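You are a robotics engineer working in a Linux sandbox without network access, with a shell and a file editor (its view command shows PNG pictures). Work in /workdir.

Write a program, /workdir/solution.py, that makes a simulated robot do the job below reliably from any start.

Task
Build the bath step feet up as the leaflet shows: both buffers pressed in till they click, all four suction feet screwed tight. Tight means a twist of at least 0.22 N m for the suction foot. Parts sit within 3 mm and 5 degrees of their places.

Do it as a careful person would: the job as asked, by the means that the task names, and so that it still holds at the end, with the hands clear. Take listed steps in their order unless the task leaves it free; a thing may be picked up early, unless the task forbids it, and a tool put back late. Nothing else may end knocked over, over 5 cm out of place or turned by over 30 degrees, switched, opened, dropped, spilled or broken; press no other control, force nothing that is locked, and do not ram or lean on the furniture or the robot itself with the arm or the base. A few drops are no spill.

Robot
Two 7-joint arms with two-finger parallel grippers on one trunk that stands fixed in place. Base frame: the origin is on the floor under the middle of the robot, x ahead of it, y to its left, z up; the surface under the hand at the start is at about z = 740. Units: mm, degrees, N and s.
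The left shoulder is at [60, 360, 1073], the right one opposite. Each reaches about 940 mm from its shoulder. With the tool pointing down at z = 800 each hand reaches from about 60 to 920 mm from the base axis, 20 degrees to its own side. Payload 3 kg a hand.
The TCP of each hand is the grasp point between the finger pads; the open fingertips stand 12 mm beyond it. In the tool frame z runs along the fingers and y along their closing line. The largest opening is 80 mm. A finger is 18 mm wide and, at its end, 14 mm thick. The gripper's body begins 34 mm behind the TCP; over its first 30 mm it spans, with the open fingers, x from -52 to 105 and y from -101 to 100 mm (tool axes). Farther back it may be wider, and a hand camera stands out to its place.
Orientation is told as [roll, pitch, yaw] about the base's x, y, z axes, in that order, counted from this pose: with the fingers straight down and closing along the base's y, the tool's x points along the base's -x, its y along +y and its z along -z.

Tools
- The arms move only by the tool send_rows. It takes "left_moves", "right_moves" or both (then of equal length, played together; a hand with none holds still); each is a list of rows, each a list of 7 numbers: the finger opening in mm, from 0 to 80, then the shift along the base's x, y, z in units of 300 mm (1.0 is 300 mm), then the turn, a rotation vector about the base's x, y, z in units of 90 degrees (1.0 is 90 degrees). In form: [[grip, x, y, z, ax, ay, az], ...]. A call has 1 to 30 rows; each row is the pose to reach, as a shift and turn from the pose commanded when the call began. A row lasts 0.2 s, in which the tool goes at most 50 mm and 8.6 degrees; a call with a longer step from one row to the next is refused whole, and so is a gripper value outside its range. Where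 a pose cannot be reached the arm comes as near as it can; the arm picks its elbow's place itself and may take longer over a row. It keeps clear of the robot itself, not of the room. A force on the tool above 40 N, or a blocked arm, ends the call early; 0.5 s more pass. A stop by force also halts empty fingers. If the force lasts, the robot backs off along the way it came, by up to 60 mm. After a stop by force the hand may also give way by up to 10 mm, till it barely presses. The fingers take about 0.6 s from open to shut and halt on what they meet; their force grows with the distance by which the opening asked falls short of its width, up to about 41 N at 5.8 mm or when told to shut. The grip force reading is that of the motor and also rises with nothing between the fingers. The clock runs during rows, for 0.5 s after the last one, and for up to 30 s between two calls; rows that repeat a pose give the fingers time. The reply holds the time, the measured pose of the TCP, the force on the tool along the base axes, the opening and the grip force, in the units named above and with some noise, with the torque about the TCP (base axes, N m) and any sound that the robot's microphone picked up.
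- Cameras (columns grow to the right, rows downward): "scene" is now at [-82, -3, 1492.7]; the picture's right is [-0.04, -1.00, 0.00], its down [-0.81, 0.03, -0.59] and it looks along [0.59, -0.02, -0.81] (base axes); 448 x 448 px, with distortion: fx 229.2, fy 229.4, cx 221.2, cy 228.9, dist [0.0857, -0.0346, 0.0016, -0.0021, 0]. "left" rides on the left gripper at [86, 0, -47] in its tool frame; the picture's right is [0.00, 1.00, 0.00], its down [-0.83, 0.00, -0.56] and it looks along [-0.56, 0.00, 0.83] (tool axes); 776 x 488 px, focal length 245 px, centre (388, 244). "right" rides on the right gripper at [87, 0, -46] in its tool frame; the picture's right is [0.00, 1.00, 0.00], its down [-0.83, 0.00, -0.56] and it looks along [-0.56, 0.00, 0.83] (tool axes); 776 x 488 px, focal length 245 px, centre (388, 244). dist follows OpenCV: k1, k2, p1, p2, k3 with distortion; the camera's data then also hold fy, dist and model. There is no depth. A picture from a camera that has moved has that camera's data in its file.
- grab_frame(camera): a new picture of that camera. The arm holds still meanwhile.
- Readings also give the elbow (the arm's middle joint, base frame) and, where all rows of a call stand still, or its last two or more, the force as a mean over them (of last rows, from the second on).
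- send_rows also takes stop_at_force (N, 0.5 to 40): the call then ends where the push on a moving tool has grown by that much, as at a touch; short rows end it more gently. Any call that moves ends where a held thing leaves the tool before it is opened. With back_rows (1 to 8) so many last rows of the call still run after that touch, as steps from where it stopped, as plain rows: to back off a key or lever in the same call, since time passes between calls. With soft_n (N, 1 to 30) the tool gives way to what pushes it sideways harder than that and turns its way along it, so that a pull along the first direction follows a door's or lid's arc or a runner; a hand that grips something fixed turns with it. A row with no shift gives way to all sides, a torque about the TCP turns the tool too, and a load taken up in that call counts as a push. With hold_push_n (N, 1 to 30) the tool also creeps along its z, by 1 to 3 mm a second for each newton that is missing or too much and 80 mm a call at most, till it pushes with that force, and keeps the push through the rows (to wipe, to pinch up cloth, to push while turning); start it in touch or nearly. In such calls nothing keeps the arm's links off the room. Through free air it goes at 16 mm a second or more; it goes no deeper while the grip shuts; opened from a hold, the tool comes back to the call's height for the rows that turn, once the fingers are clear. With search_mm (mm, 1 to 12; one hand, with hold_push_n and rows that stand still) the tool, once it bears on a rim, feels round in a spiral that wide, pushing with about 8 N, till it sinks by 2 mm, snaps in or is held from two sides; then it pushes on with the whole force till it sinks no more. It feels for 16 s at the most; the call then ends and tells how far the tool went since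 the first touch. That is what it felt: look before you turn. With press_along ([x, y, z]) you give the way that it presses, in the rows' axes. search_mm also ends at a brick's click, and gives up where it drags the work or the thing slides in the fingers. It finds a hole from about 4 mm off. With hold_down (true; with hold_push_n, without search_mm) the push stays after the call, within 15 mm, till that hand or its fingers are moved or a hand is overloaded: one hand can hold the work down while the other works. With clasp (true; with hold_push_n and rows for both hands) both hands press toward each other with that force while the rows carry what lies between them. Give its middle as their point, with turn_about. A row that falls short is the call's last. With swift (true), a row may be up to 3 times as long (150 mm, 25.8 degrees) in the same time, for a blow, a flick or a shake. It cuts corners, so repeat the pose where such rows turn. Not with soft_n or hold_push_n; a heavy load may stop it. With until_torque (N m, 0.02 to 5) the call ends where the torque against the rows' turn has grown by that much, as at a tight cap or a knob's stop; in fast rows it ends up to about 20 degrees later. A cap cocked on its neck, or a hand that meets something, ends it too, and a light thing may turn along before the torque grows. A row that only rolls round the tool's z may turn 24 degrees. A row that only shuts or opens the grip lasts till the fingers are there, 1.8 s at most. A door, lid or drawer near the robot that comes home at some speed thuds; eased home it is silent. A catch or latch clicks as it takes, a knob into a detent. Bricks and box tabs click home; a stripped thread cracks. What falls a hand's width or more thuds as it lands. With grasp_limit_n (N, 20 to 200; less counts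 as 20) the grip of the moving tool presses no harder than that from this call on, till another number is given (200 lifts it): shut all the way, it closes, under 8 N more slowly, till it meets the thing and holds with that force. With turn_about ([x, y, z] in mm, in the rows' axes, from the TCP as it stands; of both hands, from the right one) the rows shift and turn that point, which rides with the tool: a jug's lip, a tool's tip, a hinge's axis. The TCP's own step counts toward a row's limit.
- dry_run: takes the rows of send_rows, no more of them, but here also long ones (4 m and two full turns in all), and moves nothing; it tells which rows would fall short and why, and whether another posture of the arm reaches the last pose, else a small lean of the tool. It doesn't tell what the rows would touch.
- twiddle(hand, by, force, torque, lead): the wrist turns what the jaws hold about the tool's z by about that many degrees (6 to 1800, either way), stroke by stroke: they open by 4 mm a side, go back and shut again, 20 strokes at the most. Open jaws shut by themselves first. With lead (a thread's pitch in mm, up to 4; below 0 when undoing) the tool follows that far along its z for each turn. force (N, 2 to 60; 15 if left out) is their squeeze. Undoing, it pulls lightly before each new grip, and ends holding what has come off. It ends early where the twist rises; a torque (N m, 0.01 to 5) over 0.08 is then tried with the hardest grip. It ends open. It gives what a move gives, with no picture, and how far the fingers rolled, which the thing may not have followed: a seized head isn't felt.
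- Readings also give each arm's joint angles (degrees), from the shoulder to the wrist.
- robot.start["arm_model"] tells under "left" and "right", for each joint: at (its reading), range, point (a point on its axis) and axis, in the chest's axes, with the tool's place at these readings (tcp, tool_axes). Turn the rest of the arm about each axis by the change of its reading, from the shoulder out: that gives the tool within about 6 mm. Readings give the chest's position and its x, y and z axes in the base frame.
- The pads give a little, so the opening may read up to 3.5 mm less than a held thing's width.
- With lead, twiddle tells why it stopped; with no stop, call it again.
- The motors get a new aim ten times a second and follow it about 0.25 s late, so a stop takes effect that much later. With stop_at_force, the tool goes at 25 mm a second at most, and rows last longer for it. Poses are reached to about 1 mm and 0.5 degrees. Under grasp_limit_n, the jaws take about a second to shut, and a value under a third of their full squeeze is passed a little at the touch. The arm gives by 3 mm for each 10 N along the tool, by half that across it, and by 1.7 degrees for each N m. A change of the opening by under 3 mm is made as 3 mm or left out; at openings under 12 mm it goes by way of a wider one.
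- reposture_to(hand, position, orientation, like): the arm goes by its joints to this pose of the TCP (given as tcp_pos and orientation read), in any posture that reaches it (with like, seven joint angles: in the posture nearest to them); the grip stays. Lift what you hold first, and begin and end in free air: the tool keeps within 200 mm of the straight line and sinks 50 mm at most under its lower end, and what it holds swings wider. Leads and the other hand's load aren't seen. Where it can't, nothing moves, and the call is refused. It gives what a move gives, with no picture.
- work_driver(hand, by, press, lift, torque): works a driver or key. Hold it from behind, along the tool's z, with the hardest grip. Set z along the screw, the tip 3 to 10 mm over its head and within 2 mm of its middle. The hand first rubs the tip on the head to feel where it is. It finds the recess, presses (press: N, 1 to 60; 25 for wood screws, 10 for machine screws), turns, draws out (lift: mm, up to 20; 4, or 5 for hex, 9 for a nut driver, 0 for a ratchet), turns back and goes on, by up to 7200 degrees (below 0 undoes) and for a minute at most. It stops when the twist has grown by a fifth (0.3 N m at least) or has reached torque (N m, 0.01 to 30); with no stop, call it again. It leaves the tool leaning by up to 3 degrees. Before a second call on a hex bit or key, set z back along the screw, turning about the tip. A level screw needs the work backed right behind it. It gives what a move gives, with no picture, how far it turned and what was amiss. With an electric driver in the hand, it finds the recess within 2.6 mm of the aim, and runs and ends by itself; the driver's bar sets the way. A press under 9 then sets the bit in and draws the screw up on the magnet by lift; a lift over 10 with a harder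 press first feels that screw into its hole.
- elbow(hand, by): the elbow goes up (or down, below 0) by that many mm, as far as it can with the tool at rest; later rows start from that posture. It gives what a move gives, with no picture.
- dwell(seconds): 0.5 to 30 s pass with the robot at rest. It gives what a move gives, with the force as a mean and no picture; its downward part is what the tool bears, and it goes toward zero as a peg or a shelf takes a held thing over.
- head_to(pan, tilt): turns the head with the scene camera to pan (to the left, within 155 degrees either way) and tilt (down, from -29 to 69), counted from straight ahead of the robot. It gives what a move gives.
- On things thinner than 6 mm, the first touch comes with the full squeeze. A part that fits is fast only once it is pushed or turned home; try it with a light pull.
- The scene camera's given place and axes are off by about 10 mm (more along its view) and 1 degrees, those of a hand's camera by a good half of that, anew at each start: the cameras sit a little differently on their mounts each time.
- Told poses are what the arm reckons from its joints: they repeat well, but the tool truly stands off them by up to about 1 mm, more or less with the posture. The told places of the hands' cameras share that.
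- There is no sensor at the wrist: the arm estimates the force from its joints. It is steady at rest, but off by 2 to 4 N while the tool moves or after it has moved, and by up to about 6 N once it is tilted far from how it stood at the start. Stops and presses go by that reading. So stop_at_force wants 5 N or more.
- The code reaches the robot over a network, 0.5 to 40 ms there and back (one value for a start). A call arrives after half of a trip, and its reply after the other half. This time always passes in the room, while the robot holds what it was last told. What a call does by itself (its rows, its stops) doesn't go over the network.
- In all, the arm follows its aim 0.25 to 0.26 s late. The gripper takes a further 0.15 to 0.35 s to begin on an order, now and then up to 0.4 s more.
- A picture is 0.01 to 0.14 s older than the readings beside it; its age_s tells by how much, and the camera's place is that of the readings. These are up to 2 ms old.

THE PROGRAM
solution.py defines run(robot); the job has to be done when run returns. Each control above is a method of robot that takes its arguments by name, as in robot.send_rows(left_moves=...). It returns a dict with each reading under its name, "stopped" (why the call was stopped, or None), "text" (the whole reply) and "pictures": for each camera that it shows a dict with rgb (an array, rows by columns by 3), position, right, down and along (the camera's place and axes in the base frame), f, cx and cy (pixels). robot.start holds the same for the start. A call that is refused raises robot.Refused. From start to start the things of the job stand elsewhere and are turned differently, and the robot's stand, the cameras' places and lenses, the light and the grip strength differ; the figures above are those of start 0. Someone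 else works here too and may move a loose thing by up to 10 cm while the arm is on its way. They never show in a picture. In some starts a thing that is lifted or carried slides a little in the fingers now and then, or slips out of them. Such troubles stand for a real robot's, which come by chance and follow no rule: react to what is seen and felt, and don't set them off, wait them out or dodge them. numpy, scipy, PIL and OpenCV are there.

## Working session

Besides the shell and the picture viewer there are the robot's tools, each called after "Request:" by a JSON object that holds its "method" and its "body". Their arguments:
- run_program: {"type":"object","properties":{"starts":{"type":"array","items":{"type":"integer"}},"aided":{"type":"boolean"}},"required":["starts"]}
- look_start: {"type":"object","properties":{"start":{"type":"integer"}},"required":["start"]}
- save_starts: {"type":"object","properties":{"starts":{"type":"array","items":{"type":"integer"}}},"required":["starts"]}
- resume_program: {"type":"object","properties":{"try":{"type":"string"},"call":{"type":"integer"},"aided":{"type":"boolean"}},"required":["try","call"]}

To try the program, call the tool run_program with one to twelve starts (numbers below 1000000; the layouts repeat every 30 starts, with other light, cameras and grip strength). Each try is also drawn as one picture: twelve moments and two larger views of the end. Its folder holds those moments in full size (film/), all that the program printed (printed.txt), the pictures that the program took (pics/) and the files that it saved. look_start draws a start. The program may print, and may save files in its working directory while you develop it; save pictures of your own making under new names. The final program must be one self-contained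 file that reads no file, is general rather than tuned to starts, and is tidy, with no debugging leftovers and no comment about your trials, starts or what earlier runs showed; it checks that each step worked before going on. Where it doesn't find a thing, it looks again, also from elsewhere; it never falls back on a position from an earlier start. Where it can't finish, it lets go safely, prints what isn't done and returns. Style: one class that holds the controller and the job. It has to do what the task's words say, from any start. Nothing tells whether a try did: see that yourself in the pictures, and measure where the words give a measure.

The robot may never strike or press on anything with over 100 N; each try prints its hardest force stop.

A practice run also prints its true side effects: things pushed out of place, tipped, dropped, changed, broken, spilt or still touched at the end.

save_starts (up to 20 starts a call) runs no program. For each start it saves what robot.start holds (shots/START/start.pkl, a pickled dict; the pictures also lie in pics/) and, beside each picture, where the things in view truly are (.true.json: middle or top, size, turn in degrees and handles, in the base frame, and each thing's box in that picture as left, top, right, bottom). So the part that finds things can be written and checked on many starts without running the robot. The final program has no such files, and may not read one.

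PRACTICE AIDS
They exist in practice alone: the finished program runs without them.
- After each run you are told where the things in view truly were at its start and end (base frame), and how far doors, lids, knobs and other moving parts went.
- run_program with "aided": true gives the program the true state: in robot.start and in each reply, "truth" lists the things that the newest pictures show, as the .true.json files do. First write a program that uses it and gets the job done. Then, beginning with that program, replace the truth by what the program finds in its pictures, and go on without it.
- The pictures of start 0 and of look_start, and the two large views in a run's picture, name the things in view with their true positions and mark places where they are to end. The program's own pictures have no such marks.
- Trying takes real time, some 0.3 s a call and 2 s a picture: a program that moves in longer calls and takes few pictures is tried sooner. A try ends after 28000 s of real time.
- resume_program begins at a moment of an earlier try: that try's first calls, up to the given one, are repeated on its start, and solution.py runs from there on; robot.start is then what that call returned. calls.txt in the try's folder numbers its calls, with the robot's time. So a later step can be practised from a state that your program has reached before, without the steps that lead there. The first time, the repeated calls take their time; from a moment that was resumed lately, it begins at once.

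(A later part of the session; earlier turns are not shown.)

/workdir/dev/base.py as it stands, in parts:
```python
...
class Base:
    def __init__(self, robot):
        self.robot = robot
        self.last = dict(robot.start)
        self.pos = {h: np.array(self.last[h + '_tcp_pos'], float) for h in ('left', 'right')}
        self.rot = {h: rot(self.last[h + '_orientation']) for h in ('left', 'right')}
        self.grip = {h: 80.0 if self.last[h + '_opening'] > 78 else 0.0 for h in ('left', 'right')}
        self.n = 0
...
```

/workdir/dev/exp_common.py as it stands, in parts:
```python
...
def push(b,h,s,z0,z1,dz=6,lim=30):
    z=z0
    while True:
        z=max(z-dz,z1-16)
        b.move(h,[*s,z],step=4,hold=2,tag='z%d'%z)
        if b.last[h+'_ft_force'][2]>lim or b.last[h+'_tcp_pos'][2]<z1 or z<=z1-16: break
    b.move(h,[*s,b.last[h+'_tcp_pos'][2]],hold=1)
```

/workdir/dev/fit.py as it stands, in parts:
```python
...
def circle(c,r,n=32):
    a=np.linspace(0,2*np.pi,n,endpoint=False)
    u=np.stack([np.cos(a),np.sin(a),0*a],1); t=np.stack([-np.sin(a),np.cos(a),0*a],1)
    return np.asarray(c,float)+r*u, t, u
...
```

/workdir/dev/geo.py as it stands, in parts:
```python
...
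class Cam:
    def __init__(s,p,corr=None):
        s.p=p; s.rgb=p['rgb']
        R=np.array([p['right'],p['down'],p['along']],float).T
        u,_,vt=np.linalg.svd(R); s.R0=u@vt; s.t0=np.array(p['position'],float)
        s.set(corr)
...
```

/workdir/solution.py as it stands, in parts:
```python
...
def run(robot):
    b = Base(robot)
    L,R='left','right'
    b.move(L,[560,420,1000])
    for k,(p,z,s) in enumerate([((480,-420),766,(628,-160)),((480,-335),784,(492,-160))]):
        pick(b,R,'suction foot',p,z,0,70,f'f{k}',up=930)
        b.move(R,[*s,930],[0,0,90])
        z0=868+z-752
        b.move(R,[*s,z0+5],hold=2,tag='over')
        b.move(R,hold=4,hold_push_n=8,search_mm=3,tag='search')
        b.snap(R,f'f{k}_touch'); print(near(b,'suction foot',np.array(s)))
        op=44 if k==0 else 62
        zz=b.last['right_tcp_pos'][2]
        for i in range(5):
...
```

View /tmp/m.png

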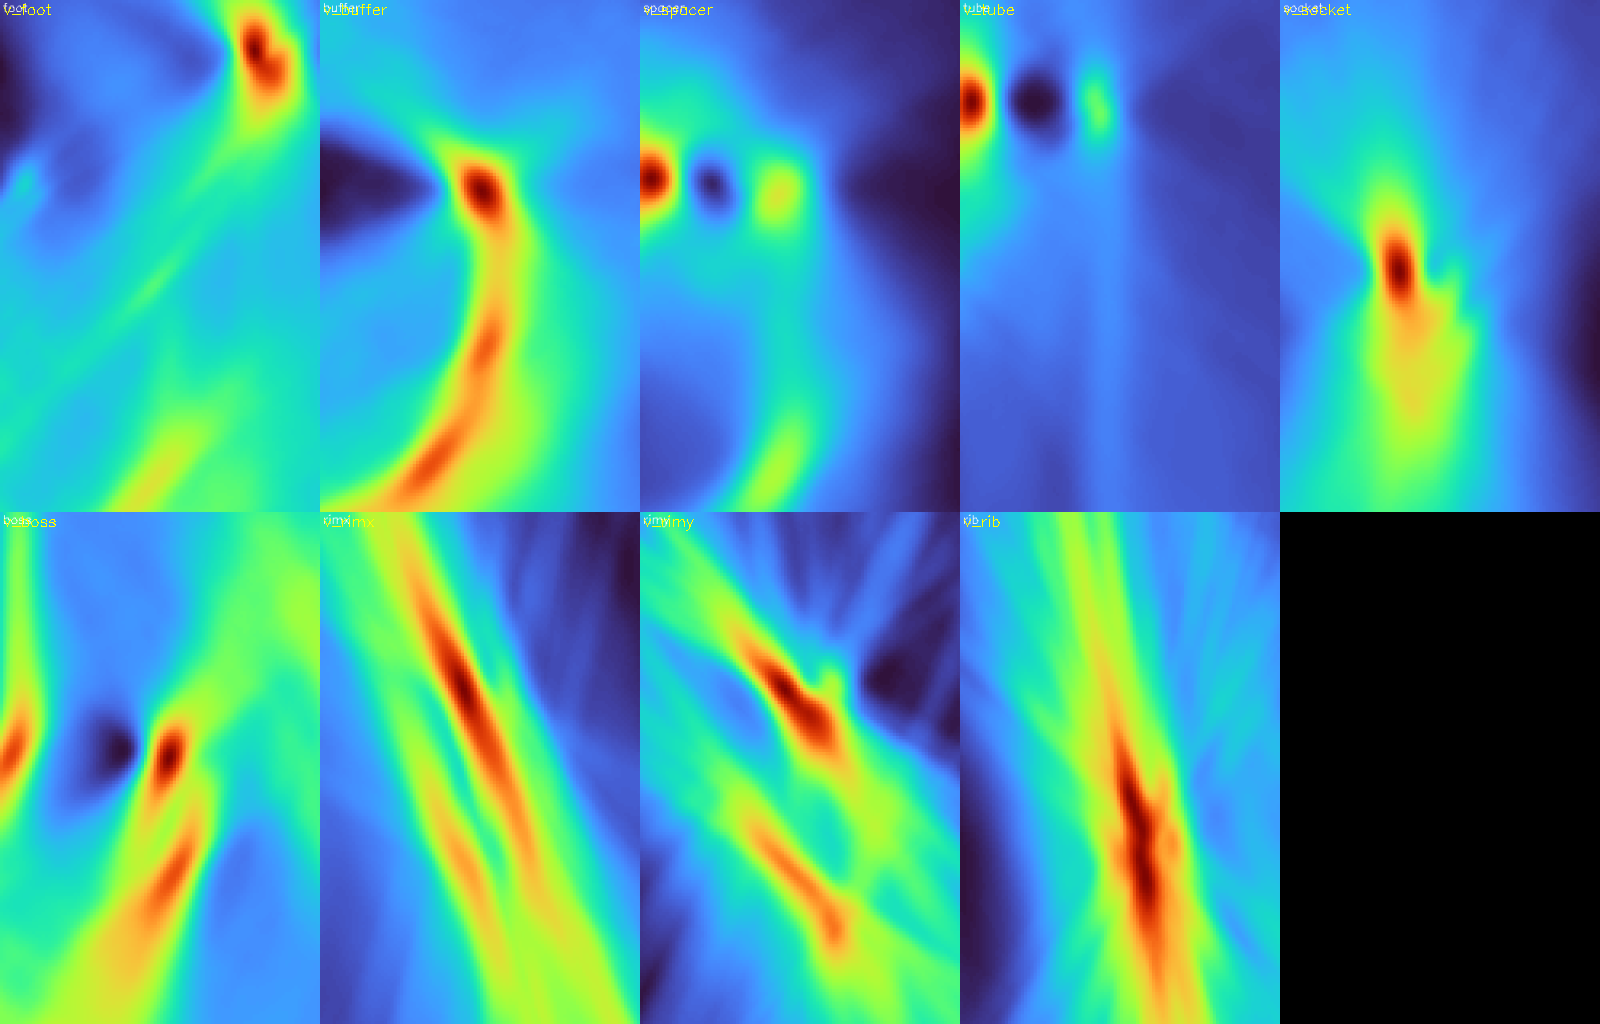

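View /tmp/m2.png

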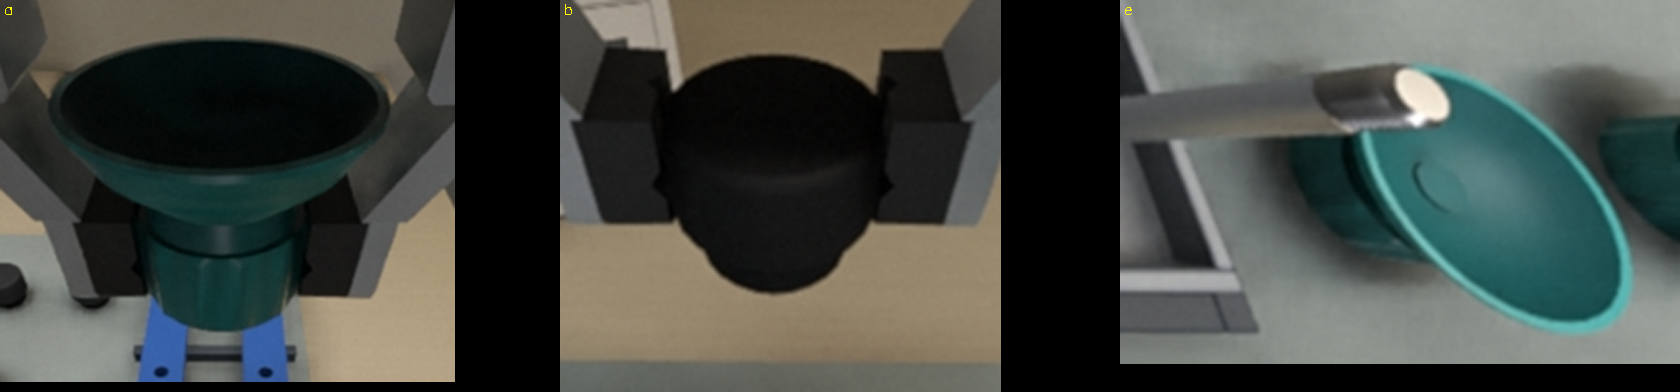

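```bash
cd /workdir/dev; cat > main.py <<'E'
"""Builds the bath step feet up: buffers, leg tubes, long braces, cross braces, spacers, feet.

Lengths are in mm, angles in degrees and forces in N. A pose is a 4 x 4 matrix or, for the arms,
the vector (x, y, z, roll, pitch, yaw). The hand frame has its origin at the TCP, y along the
closing line and z up the fingers. A part's frame has its origin in the middle of its underside,
and a brace runs along its x. The tread's frame lies on the mat, with y along the tread.
"""
from itertools import combinations, product
from types import SimpleNamespace as Record

import cv2
import numpy as np
from scipy.optimize import least_squares
from scipy.spatial.transform import Rotation

SIDE = {"left": 1, "right": -1}
YAW_RANGE = {"left": (-150, 100), "right": (-100, 150)}
WORK_AREA = np.array([560.0, 0.0, 750.0])   # about where the table lies before the robot
TRAVEL = 190            # height of the TCP over the mat while it goes from place to place
FINGERTIP = (9, 12)     # half a finger's width, and how far it stands beyond the TCP
STIFFNESS = 2.5         # N for each mm that the arm is told to go past a contact
TOUCH = 8               # the force at which a careful move ends
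FIRM = 36               # the hardest push
TIGHT = 0.6             # N m; well over the twist asked for and well under what a thread bears

# The hand and its camera as boxes (lower corner, upper corner), without the fingers.
HAND_BOXES = [((-22, -104, 34), (22, 104, 70)), ((-32, -104, 70), (32, 104, 100)),
              ((30, -18, 50), (52, 18, 100)), ((-106, -18, 40), (0, 18, 80)),
              ((-50, -50, 98), (50, 50, 220)), ((0, 0, 103), (70, 75, 220))]

TREAD = Record(inner=(96, 146), outer=(100, 150), floor=5.5, rim=19.3,
               boss_radius=16, boss_top=13.7, socket_radius=12.4, socket_top=11.8,
               rod_radius=4, rod_shoulder=104, rod_top=116)
RODS = [(-68, -115), (68, -115), (-68, 115), (68, 115)]
SOCKETS = [(0, -45), (0, 45)]
THREAD = Record(pitch=1.25, turns=3)


def round_part(name, colour, solids, grip, seat, mouth=None, cover=()):
    """Solids are cylinders (radius, bottom, top); those of cover only hide edges."""
    return Record(name=name, colour=colour, solids=solids, cover=list(cover), mouth=mouth,
                  span=None, height=solids[-1][2], width=2 * solids[-1][0], rest=0,
                  grip=np.array([0, 0, grip, 0, 0, 0.0]), seat=seat)


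def brace(name, colour, span, shift, lean, seat):
    """A brace is taken with the hand leaning, so that the camera sees its near hole."""
    return Record(name=name, colour=colour, mouth=4.5, span=span, height=8, width=28, rest=10,
                  grip=np.array([shift, 0, 8, 0, lean, 0.0]), seat=seat)


BUFFER = round_part("buffer", "black", [(11.6, 0.3, 10), (15.5, 10, 23.3)], grip=23, seat=2)
TUBE = round_part("leg tube", "pale", [(14, 0, 50)], grip=46, seat=14, mouth=4.3)
LONG_BRACE = brace("long brace", "pale", span=230, shift=-12, lean=28, seat=64)
CROSS_BRACE = brace("cross brace", "blue", span=136, shift=0, lean=8, seat=72)
SPACER = round_part("spacer", "yellow", [(14, 0, 24)], grip=20, seat=80, mouth=4.3)
FOOT = round_part("suction foot", "teal", [(15.4, 0, 14), (24.8, 32, 33.5)], grip=32, seat=104,
                  mouth=22.9, cover=[(13, 14, 23), (17, 24, 27), (21, 28, 31)])

# The leaflet's steps: each part with its places (x, y, yaw) on the tread.
STEPS = [(BUFFER, [(x, y, 0) for x, y in SOCKETS]),
         (TUBE, [(x, y, 0) for x, y in RODS]),
         (LONG_BRACE, [(68, 0, 90), (-68, 0, 90)]),
         (CROSS_BRACE, [(0, 115, 0), (0, -115, 0)]),
         (SPACER, [(x, y, 0) for x, y in RODS]),
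         (FOOT, [(x, y, 0) for x, y in reversed(RODS)])]


# ------------------------------------------------------------------------------- geometry

def pose(x=0.0, y=0.0, z=0.0, roll=0.0, pitch=0.0, yaw=0.0):
    matrix = np.eye(4)
    matrix[:3, :3] = Rotation.from_euler("xyz", [roll, pitch, yaw], degrees=True).as_matrix()
    matrix[:3, 3] = x, y, z
    return matrix


def vector(matrix, yaw_near=0.0):
    roll, pitch, yaw = Rotation.from_matrix(matrix[:3, :3]).as_euler("xyz", degrees=True)
    return np.array([*matrix[:3, 3], roll, pitch, yaw_near + (yaw - yaw_near + 180) % 360 - 180])


def raised(place, height):
    return place + [0, 0, height, 0, 0, 0]


def apply(matrix, points):
    return np.asarray(points, float) @ matrix[:3, :3].T + matrix[:3, 3]


inv = np.linalg.inv


def tip_depth(lean):
    """How far the fingertips' lowest corner lies under the TCP."""
    return FINGERTIP[0] * abs(np.sin(np.radians(lean))) + FINGERTIP[1] * np.cos(np.radians(lean))


def finger_boxes(opening):
    inner = opening / 2
    boxes = [((-9, inner, -12), (9, inner + 14, 12)), ((-10, inner + 4, 12), (10, inner + 26, 24)),
             ((-12, inner + 8, 24), (12, inner + 40, 36))]
    return boxes + [((lo[0], -hi[1], lo[2]), (hi[0], -lo[1], hi[2])) for lo, hi in boxes]


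def box_points(lower, upper, step=15):
    axes = [np.linspace(a, b, int((b - a) / step) + 2) for a, b in zip(lower, upper)]
    return np.array(list(product(*axes)))


# Edges are arrays with a row (point, direction) for each of their samples.

def ring(radius, z, centre=(0, 0), count=32):
    angle = np.linspace(0, 2 * np.pi, count, endpoint=False)
    cos, sin, zero = np.cos(angle), np.sin(angle), np.zeros(count)
    return np.c_[centre[0] + radius * cos, centre[1] + radius * sin, zero + z, -sin, cos, zero]


def segment(start, end, step):
    start, run = np.array(start, float), np.subtract(end, start)
    length = np.linalg.norm(run)
    count = max(int(length / step), 1)
    along = (np.arange(count)[:, None] + 0.5) / count
    return np.c_[start + along * run, np.tile(run / length, (count, 1))]


def rectangle(half_x, half_y, z, step):
    corners = [(sx * half_x, sy * half_y, z) for sx, sy in ((1, 1), (-1, 1), (-1, -1), (1, -1))]
    return np.vstack([segment(corners[k - 1], corners[k], step) for k in range(4)])


def walls(eye, radius, bottom, top, centre=(0, 0), step=3):
    """The two lines that bound an upright cylinder as the eye sees it."""
    dx, dy = eye[:2] - centre
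    spread = np.arccos(min(radius / np.hypot(dx, dy), 1))
    feet = [centre + radius * np.array([np.cos(angle), np.sin(angle)])
            for angle in np.arctan2(dy, dx) + np.array([spread, -spread])]
    return np.vstack([segment((*foot, bottom), (*foot, top), step) for foot in feet])


def unhidden(edges, eye, solids):
    """The edges that none of the upright cylinders about the origin hides from the eye."""
    points, sight = edges[:, :3], eye - edges[:, :3]
    nearest = -np.sum(points[:, :2] * sight[:, :2], 1) / np.sum(sight[:, :2] ** 2, 1)
    seen = np.ones(len(edges), bool)
    for radius, bottom, top in solids:
        enter, leave = np.sort(np.clip((np.c_[[bottom, top]] - points[:, 2]) / sight[:, 2], 0, 1), 0)
        closest = points[:, :2] + np.clip(nearest, enter, leave)[:, None] * sight[:, :2]
        seen &= (leave - enter < 1e-6) | (np.linalg.norm(closest, axis=1) > radius - 0.3)
    return edges[seen]


def holes(part):
    return [(-part.span / 2, 0), (part.span / 2, 0)] if part.span else [(0, 0)]


def tread_edges(eye):
    floor = rectangle(*TREAD.inner, TREAD.floor, 6)
    at_rim = floor[:, :3] + (eye - floor[:, :3]) * (TREAD.rim - TREAD.floor) / (eye[2] - TREAD.floor)
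    edges = [floor[np.all(np.abs(at_rim[:, :2]) < np.array(TREAD.inner) + 0.01, axis=1)],
             rectangle(*TREAD.inner, TREAD.rim, 4), rectangle(*TREAD.outer, TREAD.rim, 6)]
    edges += [ring(TREAD.socket_radius, TREAD.socket_top, socket) for socket in SOCKETS]
    for rod in RODS:
        edges += [ring(TREAD.boss_radius, TREAD.boss_top, rod),
                  walls(eye, TREAD.rod_radius, TREAD.boss_top, TREAD.rod_shoulder, rod, 6)]
    return np.vstack(edges)


def part_edges(part, eye):
    edges = [ring(part.mouth, part.height, hole) for hole in holes(part) if part.mouth]
    if part.span:
        half = np.array([part.span / 2 + 15, part.width / 2])
        lower = rectangle(*half, 0, 5)
        outward = np.c_[lower[:, 4], -lower[:, 3]]
        facing = np.sum(outward * (eye[:2] - lower[:, :2]), 1) > 0
        return np.vstack(edges + [rectangle(*half, part.height, 5), lower[facing]])
    for radius, bottom, top in part.solids:
        edges += [ring(radius, bottom), ring(radius, top), walls(eye, radius, bottom, top)]
    return unhidden(np.vstack(edges), eye, part.solids + part.cover)


def body(part):
    """Points that fill out a part."""
    if part.span:
        half = np.array([part.span / 2 + 15, part.width / 2])
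        return box_points((*-half, 0), (*half, part.height), step=8)
    return np.vstack([ring(radius, z, count=16)[:, :3] for radius, bottom, top in part.solids
                      for z in np.linspace(bottom, top, 4)])


def clearance(boxes, points):
    """The least distance of the points from the boxes; below zero inside one."""
    lower, upper = np.array(boxes, float).transpose(1, 0, 2)[:, :, None]
    outside = np.maximum(lower - points, points - upper)
    return np.min(np.linalg.norm(np.maximum(outside, 0), axis=2) + np.minimum(outside.max(2), 0))


# --------------------------------------------------------------------------------- vision

def camera_pose(picture):
    matrix = np.eye(4)
    axes = np.array([picture["right"], picture["down"], picture["along"]], float).T
    matrix[:3, :3] = Rotation.from_matrix(axes).as_matrix()
    matrix[:3, 3] = picture["position"]
    return matrix


def make_view(picture, correction):
    """A picture with its camera, a map of its edges and a mask of what is not covered."""
    rgb = np.ascontiguousarray(picture["rgb"])
    smooth = cv2.GaussianBlur(rgb.astype(np.float32), (0, 0), 0.7)
    dx, dy = cv2.Sobel(smooth, -1, 1, 0) / 8, cv2.Sobel(smooth, -1, 0, 1) / 8
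    tensor = np.dstack([(dx * dx).sum(2), (dx * dy).sum(2), (dy * dy).sum(2)])
    strongest = cv2.dilate(tensor[..., 0] + tensor[..., 2], np.ones((5, 5), np.uint8))
    free = np.zeros(rgb.shape[:2], np.uint8)
    free[5:-5, 5:-5] = 1
    told = camera_pose(picture)
    return Record(rgb=rgb, smooth=smooth, tensor=tensor / (strongest + 25)[..., None], free=free,
                  told=told, camera=told @ correction, focal=picture["f"],
                  centre=np.array([picture["cx"], picture["cy"]]))


def pixels(view, seen):
    """Where points in the camera's frame fall in the picture."""
    return view.centre + view.focal * seen[..., :2] / np.maximum(seen[..., 2:], 1)


def sample(image, where, method=cv2.INTER_LINEAR):
    where = np.clip(where, -1e4, 1e4).astype(np.float32)
    return cv2.remap(image, where[..., 0], where[..., 1], method)


def masked(view, bodies):
    """The view without what lies behind the given bodies (each a set of points)."""
    free = view.free.copy()
    for points in bodies:
        seen = apply(inv(view.camera), points)
        outline = pixels(view, seen[seen[:, 2] > 8]).round().astype(np.int32)
        if len(outline) > 2:
            hull = cv2.convexHull(outline)
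            cv2.fillConvexPoly(free, hull, 0)
            cv2.polylines(free, [hull], True, 0, thickness=5)
    return Record(**{**vars(view), "free": free})


def visible_edges(view, shape, place):
    """The edge points of a shape that the view shows, with their pixels and normals there."""
    relative = inv(view.camera) @ place
    edges = shape(inv(relative)[:3, 3])
    seen = apply(relative, edges[:, :3])
    where = pixels(view, seen)
    along = pixels(view, apply(relative, edges[:, :3] + 0.1 * edges[:, 3:])) - where
    normals = along[:, ::-1] * [1, -1] / (np.linalg.norm(along, axis=1, keepdims=True) + 1e-9)
    shown = (seen[:, 2] > 20) & (sample(view.free, where[None], cv2.INTER_NEAREST)[0] > 0)
    return edges[shown, :3], where[shown], normals[shown]


def edge_strength(view, where, normals):
    """From 0 to 1: how well the picture has an edge with that normal at each pixel."""
    nx, ny = normals.T
    return np.sum(sample(view.tensor, where) * np.c_[nx * nx, 2 * nx * ny, ny * ny], -1)


def match_edges(view, shape, place, reach):
    """For each visible edge point, the picture's edge within reach across it, with a weight."""
    points, where, normals = visible_edges(view, shape, place)
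    if not len(points):
        return Record(points=points, targets=where, normals=normals, weights=np.zeros(0))
    steps = np.arange(-reach - 1, reach + 1.01, 0.25)
    profile = sample(view.smooth, where[:, None] + steps[:, None] * normals[:, None], cv2.INTER_CUBIC)
    slope, steps = np.linalg.norm(profile[:, 4:] - profile[:, :-4], axis=2), steps[2:-2]
    before, middle, after = slope[:, :-4], slope[:, 2:-2], slope[:, 4:]
    peaks = (middle >= before) & (middle >= after)
    merit = peaks * middle * np.exp(-(steps[2:-2] / reach) ** 2)
    best = np.arange(len(points)), np.argmax(merit, 1)
    bend = np.minimum(before[best] - 2 * middle[best] + after[best], -1e-6)
    offsets = steps[2:-2][best[1]] + 0.25 * (before[best] - after[best]) / bend
    weights = peaks[best] * np.clip((middle[best] - 3) / 20, 0, 1)
    return Record(points=points, targets=where + np.clip(offsets, -reach, reach)[:, None] * normals,
                  normals=normals, weights=weights)


def misfit(view, matches, relative):
    gaps = pixels(view, apply(relative, matches.points)) - matches.targets
    return matches.weights * np.sum(matches.normals * gaps, 1)


def scan(view, shape, place, spans, steps=9):
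    """Tries a grid of shifts and turns of a shape and gives the place that suits the edges best."""
    points, _, normals = visible_edges(view, shape, place)
    if len(points) < 8:
        return place
    moves = np.array(list(product(*[np.linspace(-s, s, steps) if s else [0] for s in spans])))
    turns = Rotation.from_euler("xyz", moves[:, 3:], degrees=True).as_matrix()
    moved = points @ turns.transpose(0, 2, 1) + moves[:, None, :3]
    where = pixels(view, apply(inv(view.camera) @ place, moved))
    return place @ pose(*moves[np.argmax(edge_strength(view, where, normals).mean(1))])


def fit(view, shape, place, spreads, guess=None):
    """Fits a shape to the picture's edges, from a guess on. Spreads tell how far it is likely to
    lie from the place, by axis. Gives the new place and the share of its edges that are there."""
    spreads = np.array(spreads, float)
    loose = spreads > 0
    move = np.zeros(6) if guess is None else vector(inv(place) @ guess) * loose
    relative = inv(view.camera) @ place

    def residuals(values):
        move[loose] = values
        gaps = misfit(view, matches, relative @ pose(*move)) / (reach / 5)
        return np.r_[np.sign(gaps) * np.sqrt(np.log1p(gaps ** 2)), values / spreads[loose]]

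    for reach in (4, 2.5, 1.5):
        matches = match_edges(view, shape, place @ pose(*move), reach)
        move[loose] = least_squares(residuals, move[loose], max_nfev=8).x
    place = place @ pose(*move)
    points, where, normals = visible_edges(view, shape, place)
    return place, edge_strength(view, where[None], normals).mean() if len(points) >= 20 else 0.0


def shape_of(part):
    return lambda eye: part_edges(part, eye)


def plan_view(view, z, reach=420):
    """The picture laid onto the level z, 1 mm a pixel: its colours, its mask and each pixel's place."""
    eye = view.camera[:3, 3]
    x, y = np.meshgrid(*[np.arange(-reach, reach) + round(c) for c in eye[:2]], indexing="ij")
    places = np.dstack([x, y, np.full(x.shape, z)])
    seen = apply(inv(view.camera), places)
    where = pixels(view, seen)
    free = (sample(view.free, where, cv2.INTER_NEAREST) > 0) & (seen[..., 2] > 20)
    return sample(view.rgb, where), free, places


def has_colour(rgb, colour, level):
    """Which pixels have a part's colour; level is the brightness of the surroundings."""
    hue, saturation, value = cv2.split(cv2.cvtColor(rgb, cv2.COLOR_RGB2HSV))
    if colour == "black":
        return (value < 0.5 * level) & (saturation * (value / 255) < 18)
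    if colour == "pale":
        return (value > 0.5 * level) & (saturation < 75)
    low, high, least = {"yellow": (14, 34, 150), "teal": (72, 99, 85), "blue": (100, 122, 85)}[colour]
    return (hue >= low) & (hue <= high) & (saturation > least)


def ring_mean(image, inner, outer):
    offsets = np.arange(-int(outer), int(outer) + 1)
    radius = np.hypot(*np.meshgrid(offsets, offsets))
    kernel = ((radius >= inner) & (radius <= outer)).astype(np.float32)
    return cv2.filter2D(image.astype(np.float32), -1, kernel / kernel.sum())


def dark_spots(rgb, radius):
    """How much darker than its surroundings a disc of that radius is, at each pixel."""
    value = rgb.max(2)
    return 1 - ring_mean(value, 0, 0.65 * radius) / (ring_mean(value, radius + 2, radius + 7) + 1)


def peaks(score, least, places, apart=12, most=16):
    tops = (score >= cv2.dilate(score, np.ones((2 * apart + 1,) * 2, np.uint8))) & (score > least)
    found = []
    for place in places[tops][np.argsort(-score[tops])]:
        if len(found) < most and all(np.linalg.norm(place - other) > apart for other in found):
            found.append(place)
    return found


def pairs(spots, distance, slack):
    """The middle and heading of every two spots that lie that far apart."""
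    return [((a + b) / 2, np.degrees(np.arctan2(b[1] - a[1], b[0] - a[0])))
            for a, b in combinations(spots, 2) if abs(np.linalg.norm(b - a) - distance) < slack]


def spot_tread(view, mat):
    """The tread's place by its two sockets and its edges, or None."""
    rgb, free, places = plan_view(view, mat + TREAD.socket_top)
    score = dark_spots(rgb, TREAD.socket_radius) * (ring_mean(free, 0, 19) > 0.95)
    score *= ring_mean(has_colour(rgb, "pale", 0), 14, 30) > 0.8
    best, found = 0.3, None
    for middle, heading in pairs(peaks(score, 0.12, places, most=24), 90, 9):
        place = pose(*middle[:2], mat, yaw=heading % 180 - 90)
        for size in (3, 1):
            toward_eye = view.camera[:3, 3] - place[:3, 3]
            tries = []
            for share in np.linspace(-0.02, 0.02, 5) * size:
                nearer = pose(*(share * toward_eye)) @ place
                guess = scan(view, tread_edges, nearer, (size, size, 0, 0, 0, size), steps=5)
                tries.append(fit(view, tread_edges, guess, (5, 5, 5, 1, 1, 2)))
            place, support = max(tries, key=lambda result: result[1])
            if support < 0.2:
                break
        if support > best:
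            best, found = support, place
    return found


def spot_parts(view, part, mat):
    """The places of all the loose parts of one kind that stand or lie in the view."""
    bottom = mat + part.rest
    rgb, free, places = plan_view(view, bottom + part.height)
    level = np.percentile(rgb.max(2)[free], 65)
    colour = has_colour(rgb, part.colour, level) & free
    radius = part.width / 2
    if part in (BUFFER, FOOT):
        score = ring_mean(colour, 0, radius - 2) - 0.5 * ring_mean(colour, radius + 2, radius + 6)
        spots = peaks(score, 0.55, places, apart=int(radius))
    else:
        spots = peaks(dark_spots(rgb, part.mouth) * (ring_mean(colour, 7, 11) > 0.7), 0.2, places)
    guesses = pairs(spots, part.span, 0.08 * part.span) if part.span else [(spot, 0) for spot in spots]
    found = []
    for middle, heading in guesses:
        place, support = fit_loose(view, part, pose(*middle[:2], bottom, yaw=heading))
        if support > 0.35 and all(np.linalg.norm(place[:2, 3] - other[:2, 3]) > 20 for other in found):
            found.append(place)
    return found


def fit_loose(view, part, place):
    shape = shape_of(part)
    if not part.span:
        return fit(view, shape, scan(view, shape, place, (6, 6, 0, 0, 0, 0), 13), (5, 5, 0, 0, 0, 0))
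    toward_eye = view.camera[:3, 3] - place[:3, 3]
    lower = pose(*(-part.rest / toward_eye[2] * toward_eye)) @ place
    return max((fit(view, shape, scan(view, shape, guess, (3, 3, 0, 0, 0, 1), 7), (5, 5, 2, 0, 0.5, 2))
                for guess in (place, lower)), key=lambda result: result[1])


def calibrate(views, sightings):
    """From several views of the tread: the correction of the camera's mount, and the tread's place."""
    def relative(view, values):
        return inv(view.told @ pose(*values[:6])) @ pose(*values[6:9], yaw=values[9])

    def corner_gaps(values):
        return np.concatenate([
            (pixels(view, apply(relative(view, values), corners))
             - pixels(view, apply(inv(view.camera) @ place, corners))).ravel()
            for view, place in zip(views, sightings)])

    def edge_gaps(values):
        return np.concatenate([misfit(view, matched, relative(view, values))
                               for view, matched in zip(views, matches)])

    corners = [(x, y, TREAD.boss_top) for x, y in RODS + SOCKETS]
    values = np.r_[np.zeros(6), vector(sightings[0])[[0, 1, 2, 5]]]
    values = least_squares(corner_gaps, values, loss="soft_l1").x
    for reach in (3, 2, 1.5):
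        matches = [match_edges(view, tread_edges, view.camera @ relative(view, values), reach)
                   for view in views]
        values = least_squares(edge_gaps, values, loss="cauchy", f_scale=reach / 5).x
    return pose(*values[:6]), pose(*values[6:9], yaw=values[9])
E
cat > off.py <<'E'
import pickle,sys,time,glob,os
from main import *
import main
np.set_printoptions(precision=2,suppress=True,linewidth=200,legacy='1.25')
def load(p): return pickle.load(open(p,'rb'))
def mk(p,hand,corr=np.eye(4),opening=None,handpose=None):
    v=make_view(p,corr)
    r=p.get('reading')
    H=handpose if handpose is not None else pose(*r[hand+'_tcp_pos'],*r[hand+'_orientation'])
    o=opening if opening is not None else r[hand+'_opening']
    v.hand=H
    return masked(v,[apply(H,box_points(*b)) for b in finger_boxes(o)+HAND_BOXES[:1]])
def draw(v,items,s=2,mask=True):
    im=v.rgb[...,::-1].copy()
    if mask: im[v.free==0]=(im[v.free==0]*0.6+np.array([60,0,60])).clip(0,255).astype(np.uint8)
    im=cv2.resize(im,None,fx=s,fy=s,interpolation=cv2.INTER_CUBIC)
    for shape,pl in items:
        P,uv,n=visible_edges(v,shape,pl)
        if not len(P): continue
        e=edge_strength(v,uv[None],n)[0]
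        for (u,w),k in zip(uv,e): cv2.circle(im,(int(round((u+.5)*s-.5)),int(round((w+.5)*s-.5))),1,(0,255,0) if k>.4 else (0,0,255),-1)
    return im
E
cat > t1.py <<'E'
from off import *
d='../runs/004_start0/'
for hand,names in (('right',['r03','r04','r05','r06','r07','r09']),('left',['l03','l04','l05','l06','l07','l09'])):
    vs=[mk(load(d+n+'.pkl'),hand) for n in names]; ss=[]
    for n,v in zip(names,vs):
        t=time.time(); s=spot_tread(v,750); ss.append(s)
        print(n,None if s is None else (vector(s),fit(v,tread_edges,s,(5,5,5,1,1,2))[1]),round(time.time()-t,1))
    for idx in ([0,1,2,3],[0,1,4,5],[0,1,2,3,4,5],[1,2,3]):
        idx=[i for i in idx if ss[i] is not None]
        c,T=calibrate([vs[i] for i in idx],[ss[i] for i in idx]); print(idx,vector(c),vector(T))
    print(np.load('cal_%s.npy'%hand[0]))
cv2.imwrite('/tmp/m.png',draw(vs[1],[(tread_edges,ss[1])]))
E
python t1.py
```

```text
r03 None 2.1
r04 None 2.3
r05 None 1.1
r06 None 1.5
r07 None 1.0
r09 (array([562.18, -35.98, 754.63,  -0.26,  -0.04,  -0.24]), 0.6574157273588643) 1.2Traceback (most recent call last):
  File "/workdir/dev/t1.py", line 10, in <module>
    c,T=calibrate([vs[i] for i in idx],[ss[i] for i in idx]); print(idx,vector(c),vector(T))
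        ~~~~~~~~~^^^^^^^^^^^^^^^^^^^^^^^^^^^^^^^^^^^^^^^^^^^
  File "/workdir/dev/main.py", line 445, in calibrate
    values = np.r_[np.zeros(6), vector(sightings[0])[[0, 1, 2, 5]]]
                                       ~~~~~~~~~^^^
IndexError: list index out of range
```

View /tmp/m.png

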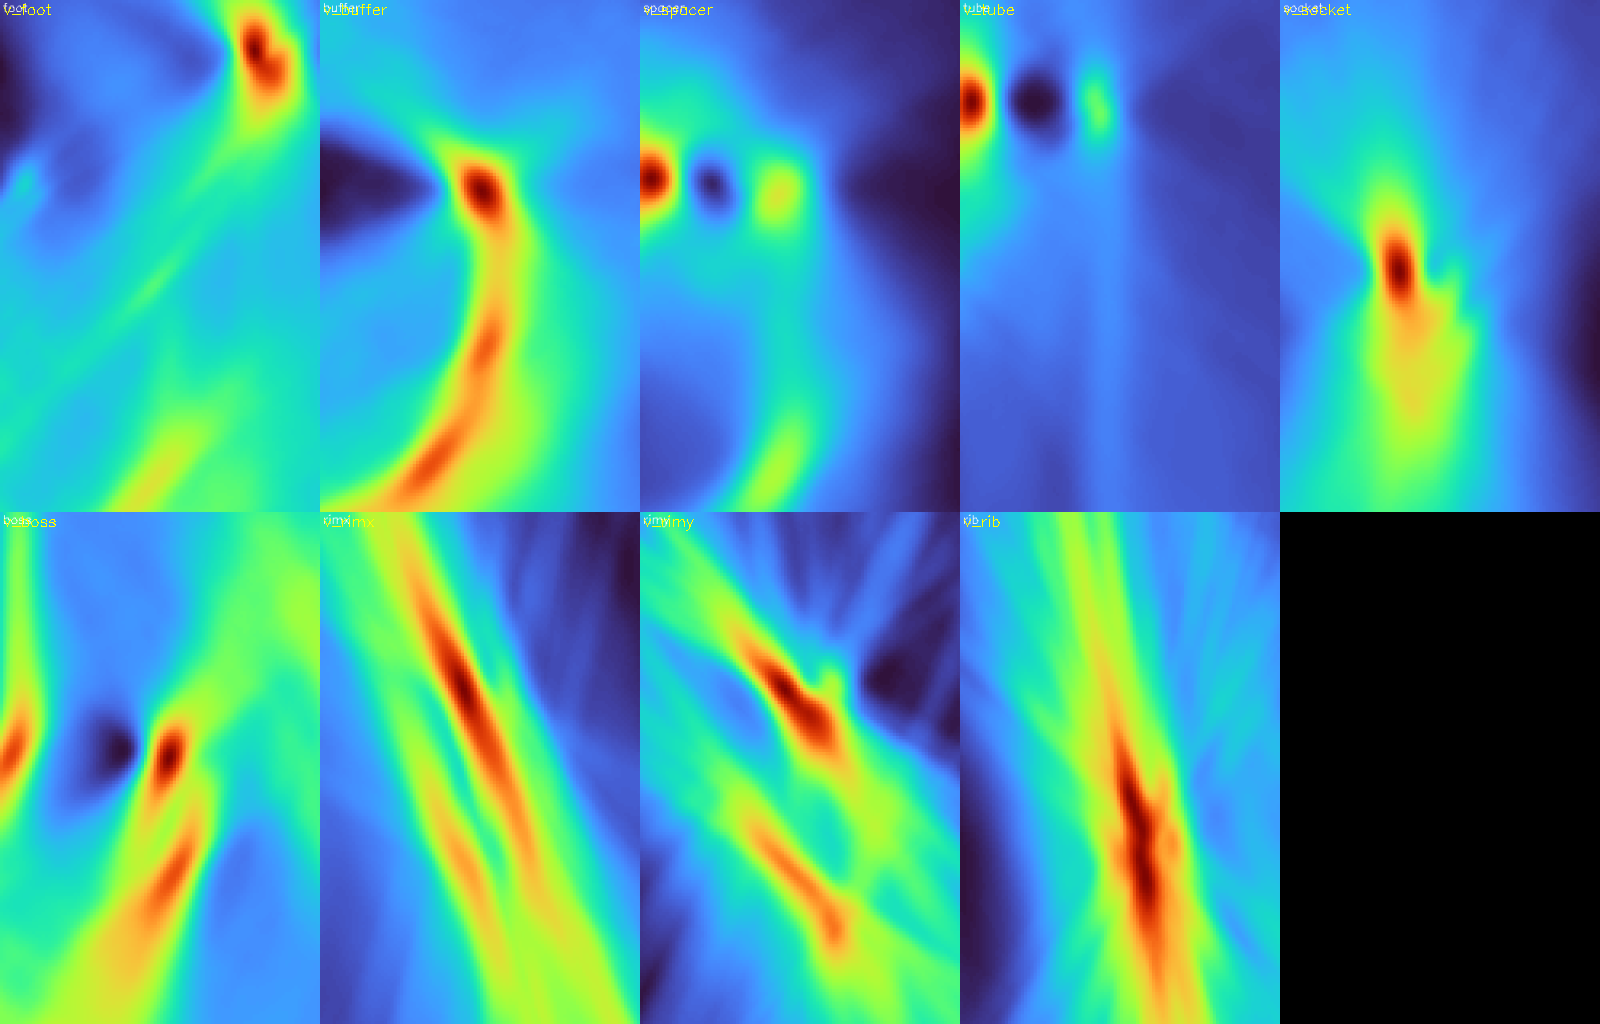

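```bash
cd /workdir/dev; cat > t2.py <<'E'
from off import *
d='../runs/004_start0/'
for n in ['r03','r04']:
    v=mk(load(d+n+'.pkl'),'right')
    rgb, free, places = plan_view(v, 750 + TREAD.socket_top)
    score = dark_spots(rgb, TREAD.socket_radius) * (ring_mean(free, 0, 19) > 0.95)
    score *= ring_mean(has_colour(rgb, "pale", 0), 14, 30) > 0.8
    pk=peaks(score,.12,places,most=24); print(np.array(pk)[:,:2].tolist(), score.max())
    print(pairs(pk,90,9))
    print(score[np.hypot(places[...,0]-560,places[...,1])<15].max(),score[np.hypot(places[...,0]-560,places[...,1]+90)<15].max())
E
python t2.py
```

```text
[[659.0, -247.0], [387.0, -17.0], [661.0, -310.0], [678.0, 347.0], [677.0, 280.0], [635.0, 280.0], [648.0, 347.0], [533.0, 347.0], [388.0, -69.0], [488.0, 280.0], [571.0, 280.0], [503.0, 346.0], [681.0, -265.0], [553.0, -95.0], [520.0, 278.0], [460.0, 285.0], [388.0, 66.0], [600.0, 347.0], [388.0, 88.0], [545.0, 286.0], [472.0, 346.0], [551.0, 5.0], [613.0, -193.0], [493.0, -192.0]] 0.82966787
[(array([387.5,  24.5, 761.8]), 89.30972280213493), (array([590. , 283. , 761.8]), 176.18592516570965), (array([496.5, 316. , 761.8]), -139.6582541096756), (array([529.5, 280. , 761.8]), 0.0), (array([537. , 313. , 761.8]), 135.85509739626673), (array([551.5, 346.5, 761.8]), 0.590657214646671), (array([496. , 312. , 761.8]), 125.21759296819272), (array([502.5, 285.5, 761.8]), 0.6740368979845053), (array([572.5, 316.5, 761.8]), -132.03906386583625), (array([508.5, 316. , 761.8]), 140.58260575653105)]
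0.50584805 0.55209374
[[654.0, -242.0], [655.0, -304.0], [650.0, 274.0], [622.0, 276.0], [580.0, 274.0], [648.0, 340.0], [676.0, 342.0], [466.0, -190.0], [863.0, -88.0], [555.0, -94.0], [682.0, -269.0], [884.0, -168.0], [674.0, 275.0], [698.0, 276.0], [563.0, 293.0], [865.0, 52.0], [622.0, -192.0], [518.0, -191.0], [471.0, -226.0], [500.0, -191.0], [847.0, -16.0], [468.0, 104.0], [892.0, -28.0], [561.0, 212.0]] 0.8125995
[(array([606.5, 283.5, 761.8]), 167.6805547433634), (array([649. , 309. , 761.8]), 50.71059313749964), (array([591.5, 244. , 761.8]), -133.6251652194306), (array([614. , 307. , 761.8]), 44.14490260373328), (array([627. , 274.5, 761.8]), 0.6095065766751959), (array([673. , 308. , 761.8]), -52.00126755749534), (array([605.5, 316.5, 761.8]), -151.05998730716067), (array([ 873.5, -128. ,  761.8]), -75.29169610031725), (array([ 652. , -230.5,  761.8]), 127.92646232503863), (array([562. , 252.5, 761.8]), -91.41442321140215), (array([878.5,  12. , 761.8]), -71.3504612459486)]
0.44375467 0.5331405
```

```bash
cd /workdir/dev; python - <<'E'
s=open('main.py').read()
a=s.index('def dark_spots'); b=s.index('def peaks(')
s=s[:a]+'''def dark_spots(rgb, radius):
    """At each pixel: how much darker a disc of that radius is than its surround on all sides."""
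    value = rgb.max(2)
    smooth = ring_mean(value, 0, 1.5)
    shifts = ring(radius + 3, 0, count=8)[:, :2].round().astype(int)
    surround = np.min([np.roll(smooth, shift, (0, 1)) for shift in shifts], 0)
    return 1 - ring_mean(value, 0, 0.7 * radius) / (surround + 1)


'''+s[b:]
s=s.replace("pairs(peaks(score, 0.12, places, most=24), 90, 9)","pairs(peaks(score, 0.08, places), 90, 12)")
open('main.py','w').write(s)
E
sed -i 's/,90,9)/,90,12)/; s/score,.12/score,.08/' t2.py; python t2.py; python t1.py
```

```text
[[662.0, -311.0], [659.0, -247.0], [553.0, -91.0], [553.0, 2.0], [547.0, 287.0], [459.0, 286.0], [520.0, 273.0], [457.0, 205.0], [458.0, -190.0], [544.0, 204.0], [495.0, 102.0], [491.0, -141.0], [610.0, -190.0], [627.0, 103.0], [459.0, 103.0], [383.0, -16.0], [517.0, 102.0], [487.0, 284.0], [451.0, -1.0], [451.0, -26.0], [451.0, 20.0], [659.0, 274.0], [481.0, 222.0], [482.0, -164.0]] 0.61343503
[(array([553. , -44.5, 761.8]), 90.0), (array([ 522. , -116. ,  761.8]), -141.1155035662854), (array([ 517.5, -127.5,  761.8]), -134.20427644726072), (array([503. , 286.5, 761.8]), -179.3489396197705), (array([545.5, 245.5, 761.8]), -92.0700306530411), (array([514. , 254.5, 761.8]), -135.43736386752073), (array([458. , 245.5, 761.8]), -91.41442321140215), (array([488.5, 239. , 761.8]), -132.81419919322443), (array([500.5, 204.5, 761.8]), -0.658543177563603), (array([472. , 244.5, 761.8]), 69.20588504449636), (array([515.5, 244. , 761.8]), 125.46987216740006), (array([473. ,  61. , 761.8]), -118.21735585472932), (array([455. ,  61.5, 761.8]), -95.50547785797835)]
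0.4868973 0.5263227
[[553.0, -91.0], [660.0, -243.0], [553.0, 2.0], [660.0, -309.0], [472.0, 212.0], [561.0, 213.0], [468.0, -190.0], [561.0, 292.0], [470.0, 103.0], [609.0, -148.0], [490.0, -148.0], [450.0, -166.0], [681.0, 341.0], [637.0, -188.0], [599.0, 63.0], [610.0, 100.0], [514.0, 100.0], [764.0, -274.0], [452.0, 77.0], [623.0, -141.0], [496.0, -187.0], [844.0, -16.0], [647.0, 100.0], [510.0, -64.0]] 0.50399846
[(array([553. , -44.5, 761.8]), 90.0), (array([ 581. , -119.5,  761.8]), -45.50702906091478), (array([ 521.5, -119.5,  761.8]), -137.86240522611175), (array([ 588. , -116. ,  761.8]), -35.53767779197438), (array([531.5, -31. , 761.8]), -123.08485292873497), (array([516.5, 212.5, 761.8]), 0.6437457141753808), (array([561. , 252.5, 761.8]), 90.0), (array([ 500. , -106. ,  761.8]), 76.6075022462489), (array([556.5,  81.5, 761.8]), 156.47679097954037), (array([562. , 100. , 761.8]), 180.0)]
0.4192314 0.50399846
r03 (array([553.3 , -44.01, 759.45,   0.09,  -0.47,  -0.25]), 0.678139596869213) 2.1
r04 (array([551.42, -43.94, 754.82,   0.18,  -0.51,  -0.2 ]), 0.5998036035768686) 2.0
r05 (array([558.24, -38.94, 759.79,  -0.35,  -0.32,  -0.31]), 0.6088717241354435) 2.3
r06 (array([555.49, -51.02, 759.53,   0.49,  -0.16,  -0.21]), 0.6161251246274435) 2.4
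r07 (array([559.  , -55.11, 754.53,   0.4 ,   0.12,  -0.26]), 0.6630005615646847) 2.1
r09 (array([562.18, -35.98, 754.63,  -0.26,  -0.04,  -0.24]), 0.6575516272605668) 1.6
[0, 1, 2, 3] [-1.25  8.66  6.11  0.44 -0.09 -0.2 ] [560.31 -45.78 753.94   0.     0.    -0.07]
[0, 1, 4, 5] [-1.24  8.56  6.6   0.35 -0.05 -0.15] [560.65 -45.51 753.52   0.     0.    -0.13]
[0, 1, 2, 3, 4, 5] [-1.18  8.5   6.76  0.38 -0.09 -0.09] [560.55 -45.62 753.27   0.     0.    -0.2 ]
[1, 2, 3] [-1.22  8.58  6.21  0.44 -0.1  -0.2 ] [560.33 -45.78 753.85   0.     0.    -0.08]
[-0.17  6.9   8.03  0.47 -0.07 -0.27  0.08  0.65 -1.37 -0.09]
l03 (array([559.4 , -52.66, 754.05,  -0.24,  -0.83,   0.02]), 0.6505700944865597) 3.1
l04 (array([558.05, -52.25, 752.2 ,  -0.17,  -0.85,  -0.11]), 0.580604634217976) 3.2
l05 (array([553.68, -48.16, 756.21,  -0.96,  -0.26,  -0.02]), 0.5816146251721093) 1.2
l06 (array([565.52, -50.13, 753.54,   0.62,  -0.6 ,  -0.01]), 0.5871189404527181) 1.1
l07 (array([566.65, -47.83, 752.06,   0.73,   0.01,  -0.14]), 0.6343853201549906) 2.5
l09 (array([553.95, -43.85, 752.28,  -0.88,   0.26,  -0.13]), 0.6397951224178354) 1.7
[0, 1, 2, 3] [ 5.4   5.25  2.58  0.9   0.27 -0.13] [560.38 -45.87 751.62   0.     0.     0.16]
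[0, 1, 4, 5] [ 5.3   4.7   2.56  0.83  0.29 -0.14] [560.23 -45.92 751.5    0.     0.     0.16]
[0, 1, 2, 3, 4, 5] [ 5.25  5.02  2.43  0.87  0.3  -0.11] [560.27 -45.89 751.7    0.     0.     0.13]
[1, 2, 3] [ 5.52  5.4   2.37  0.91  0.25 -0.09] [560.32 -45.8  751.9    0.     0.     0.11]
[ 5.96  5.03  1.68  0.85  0.24 -0.01  0.12 -0.28  0.2  -0.02]
```

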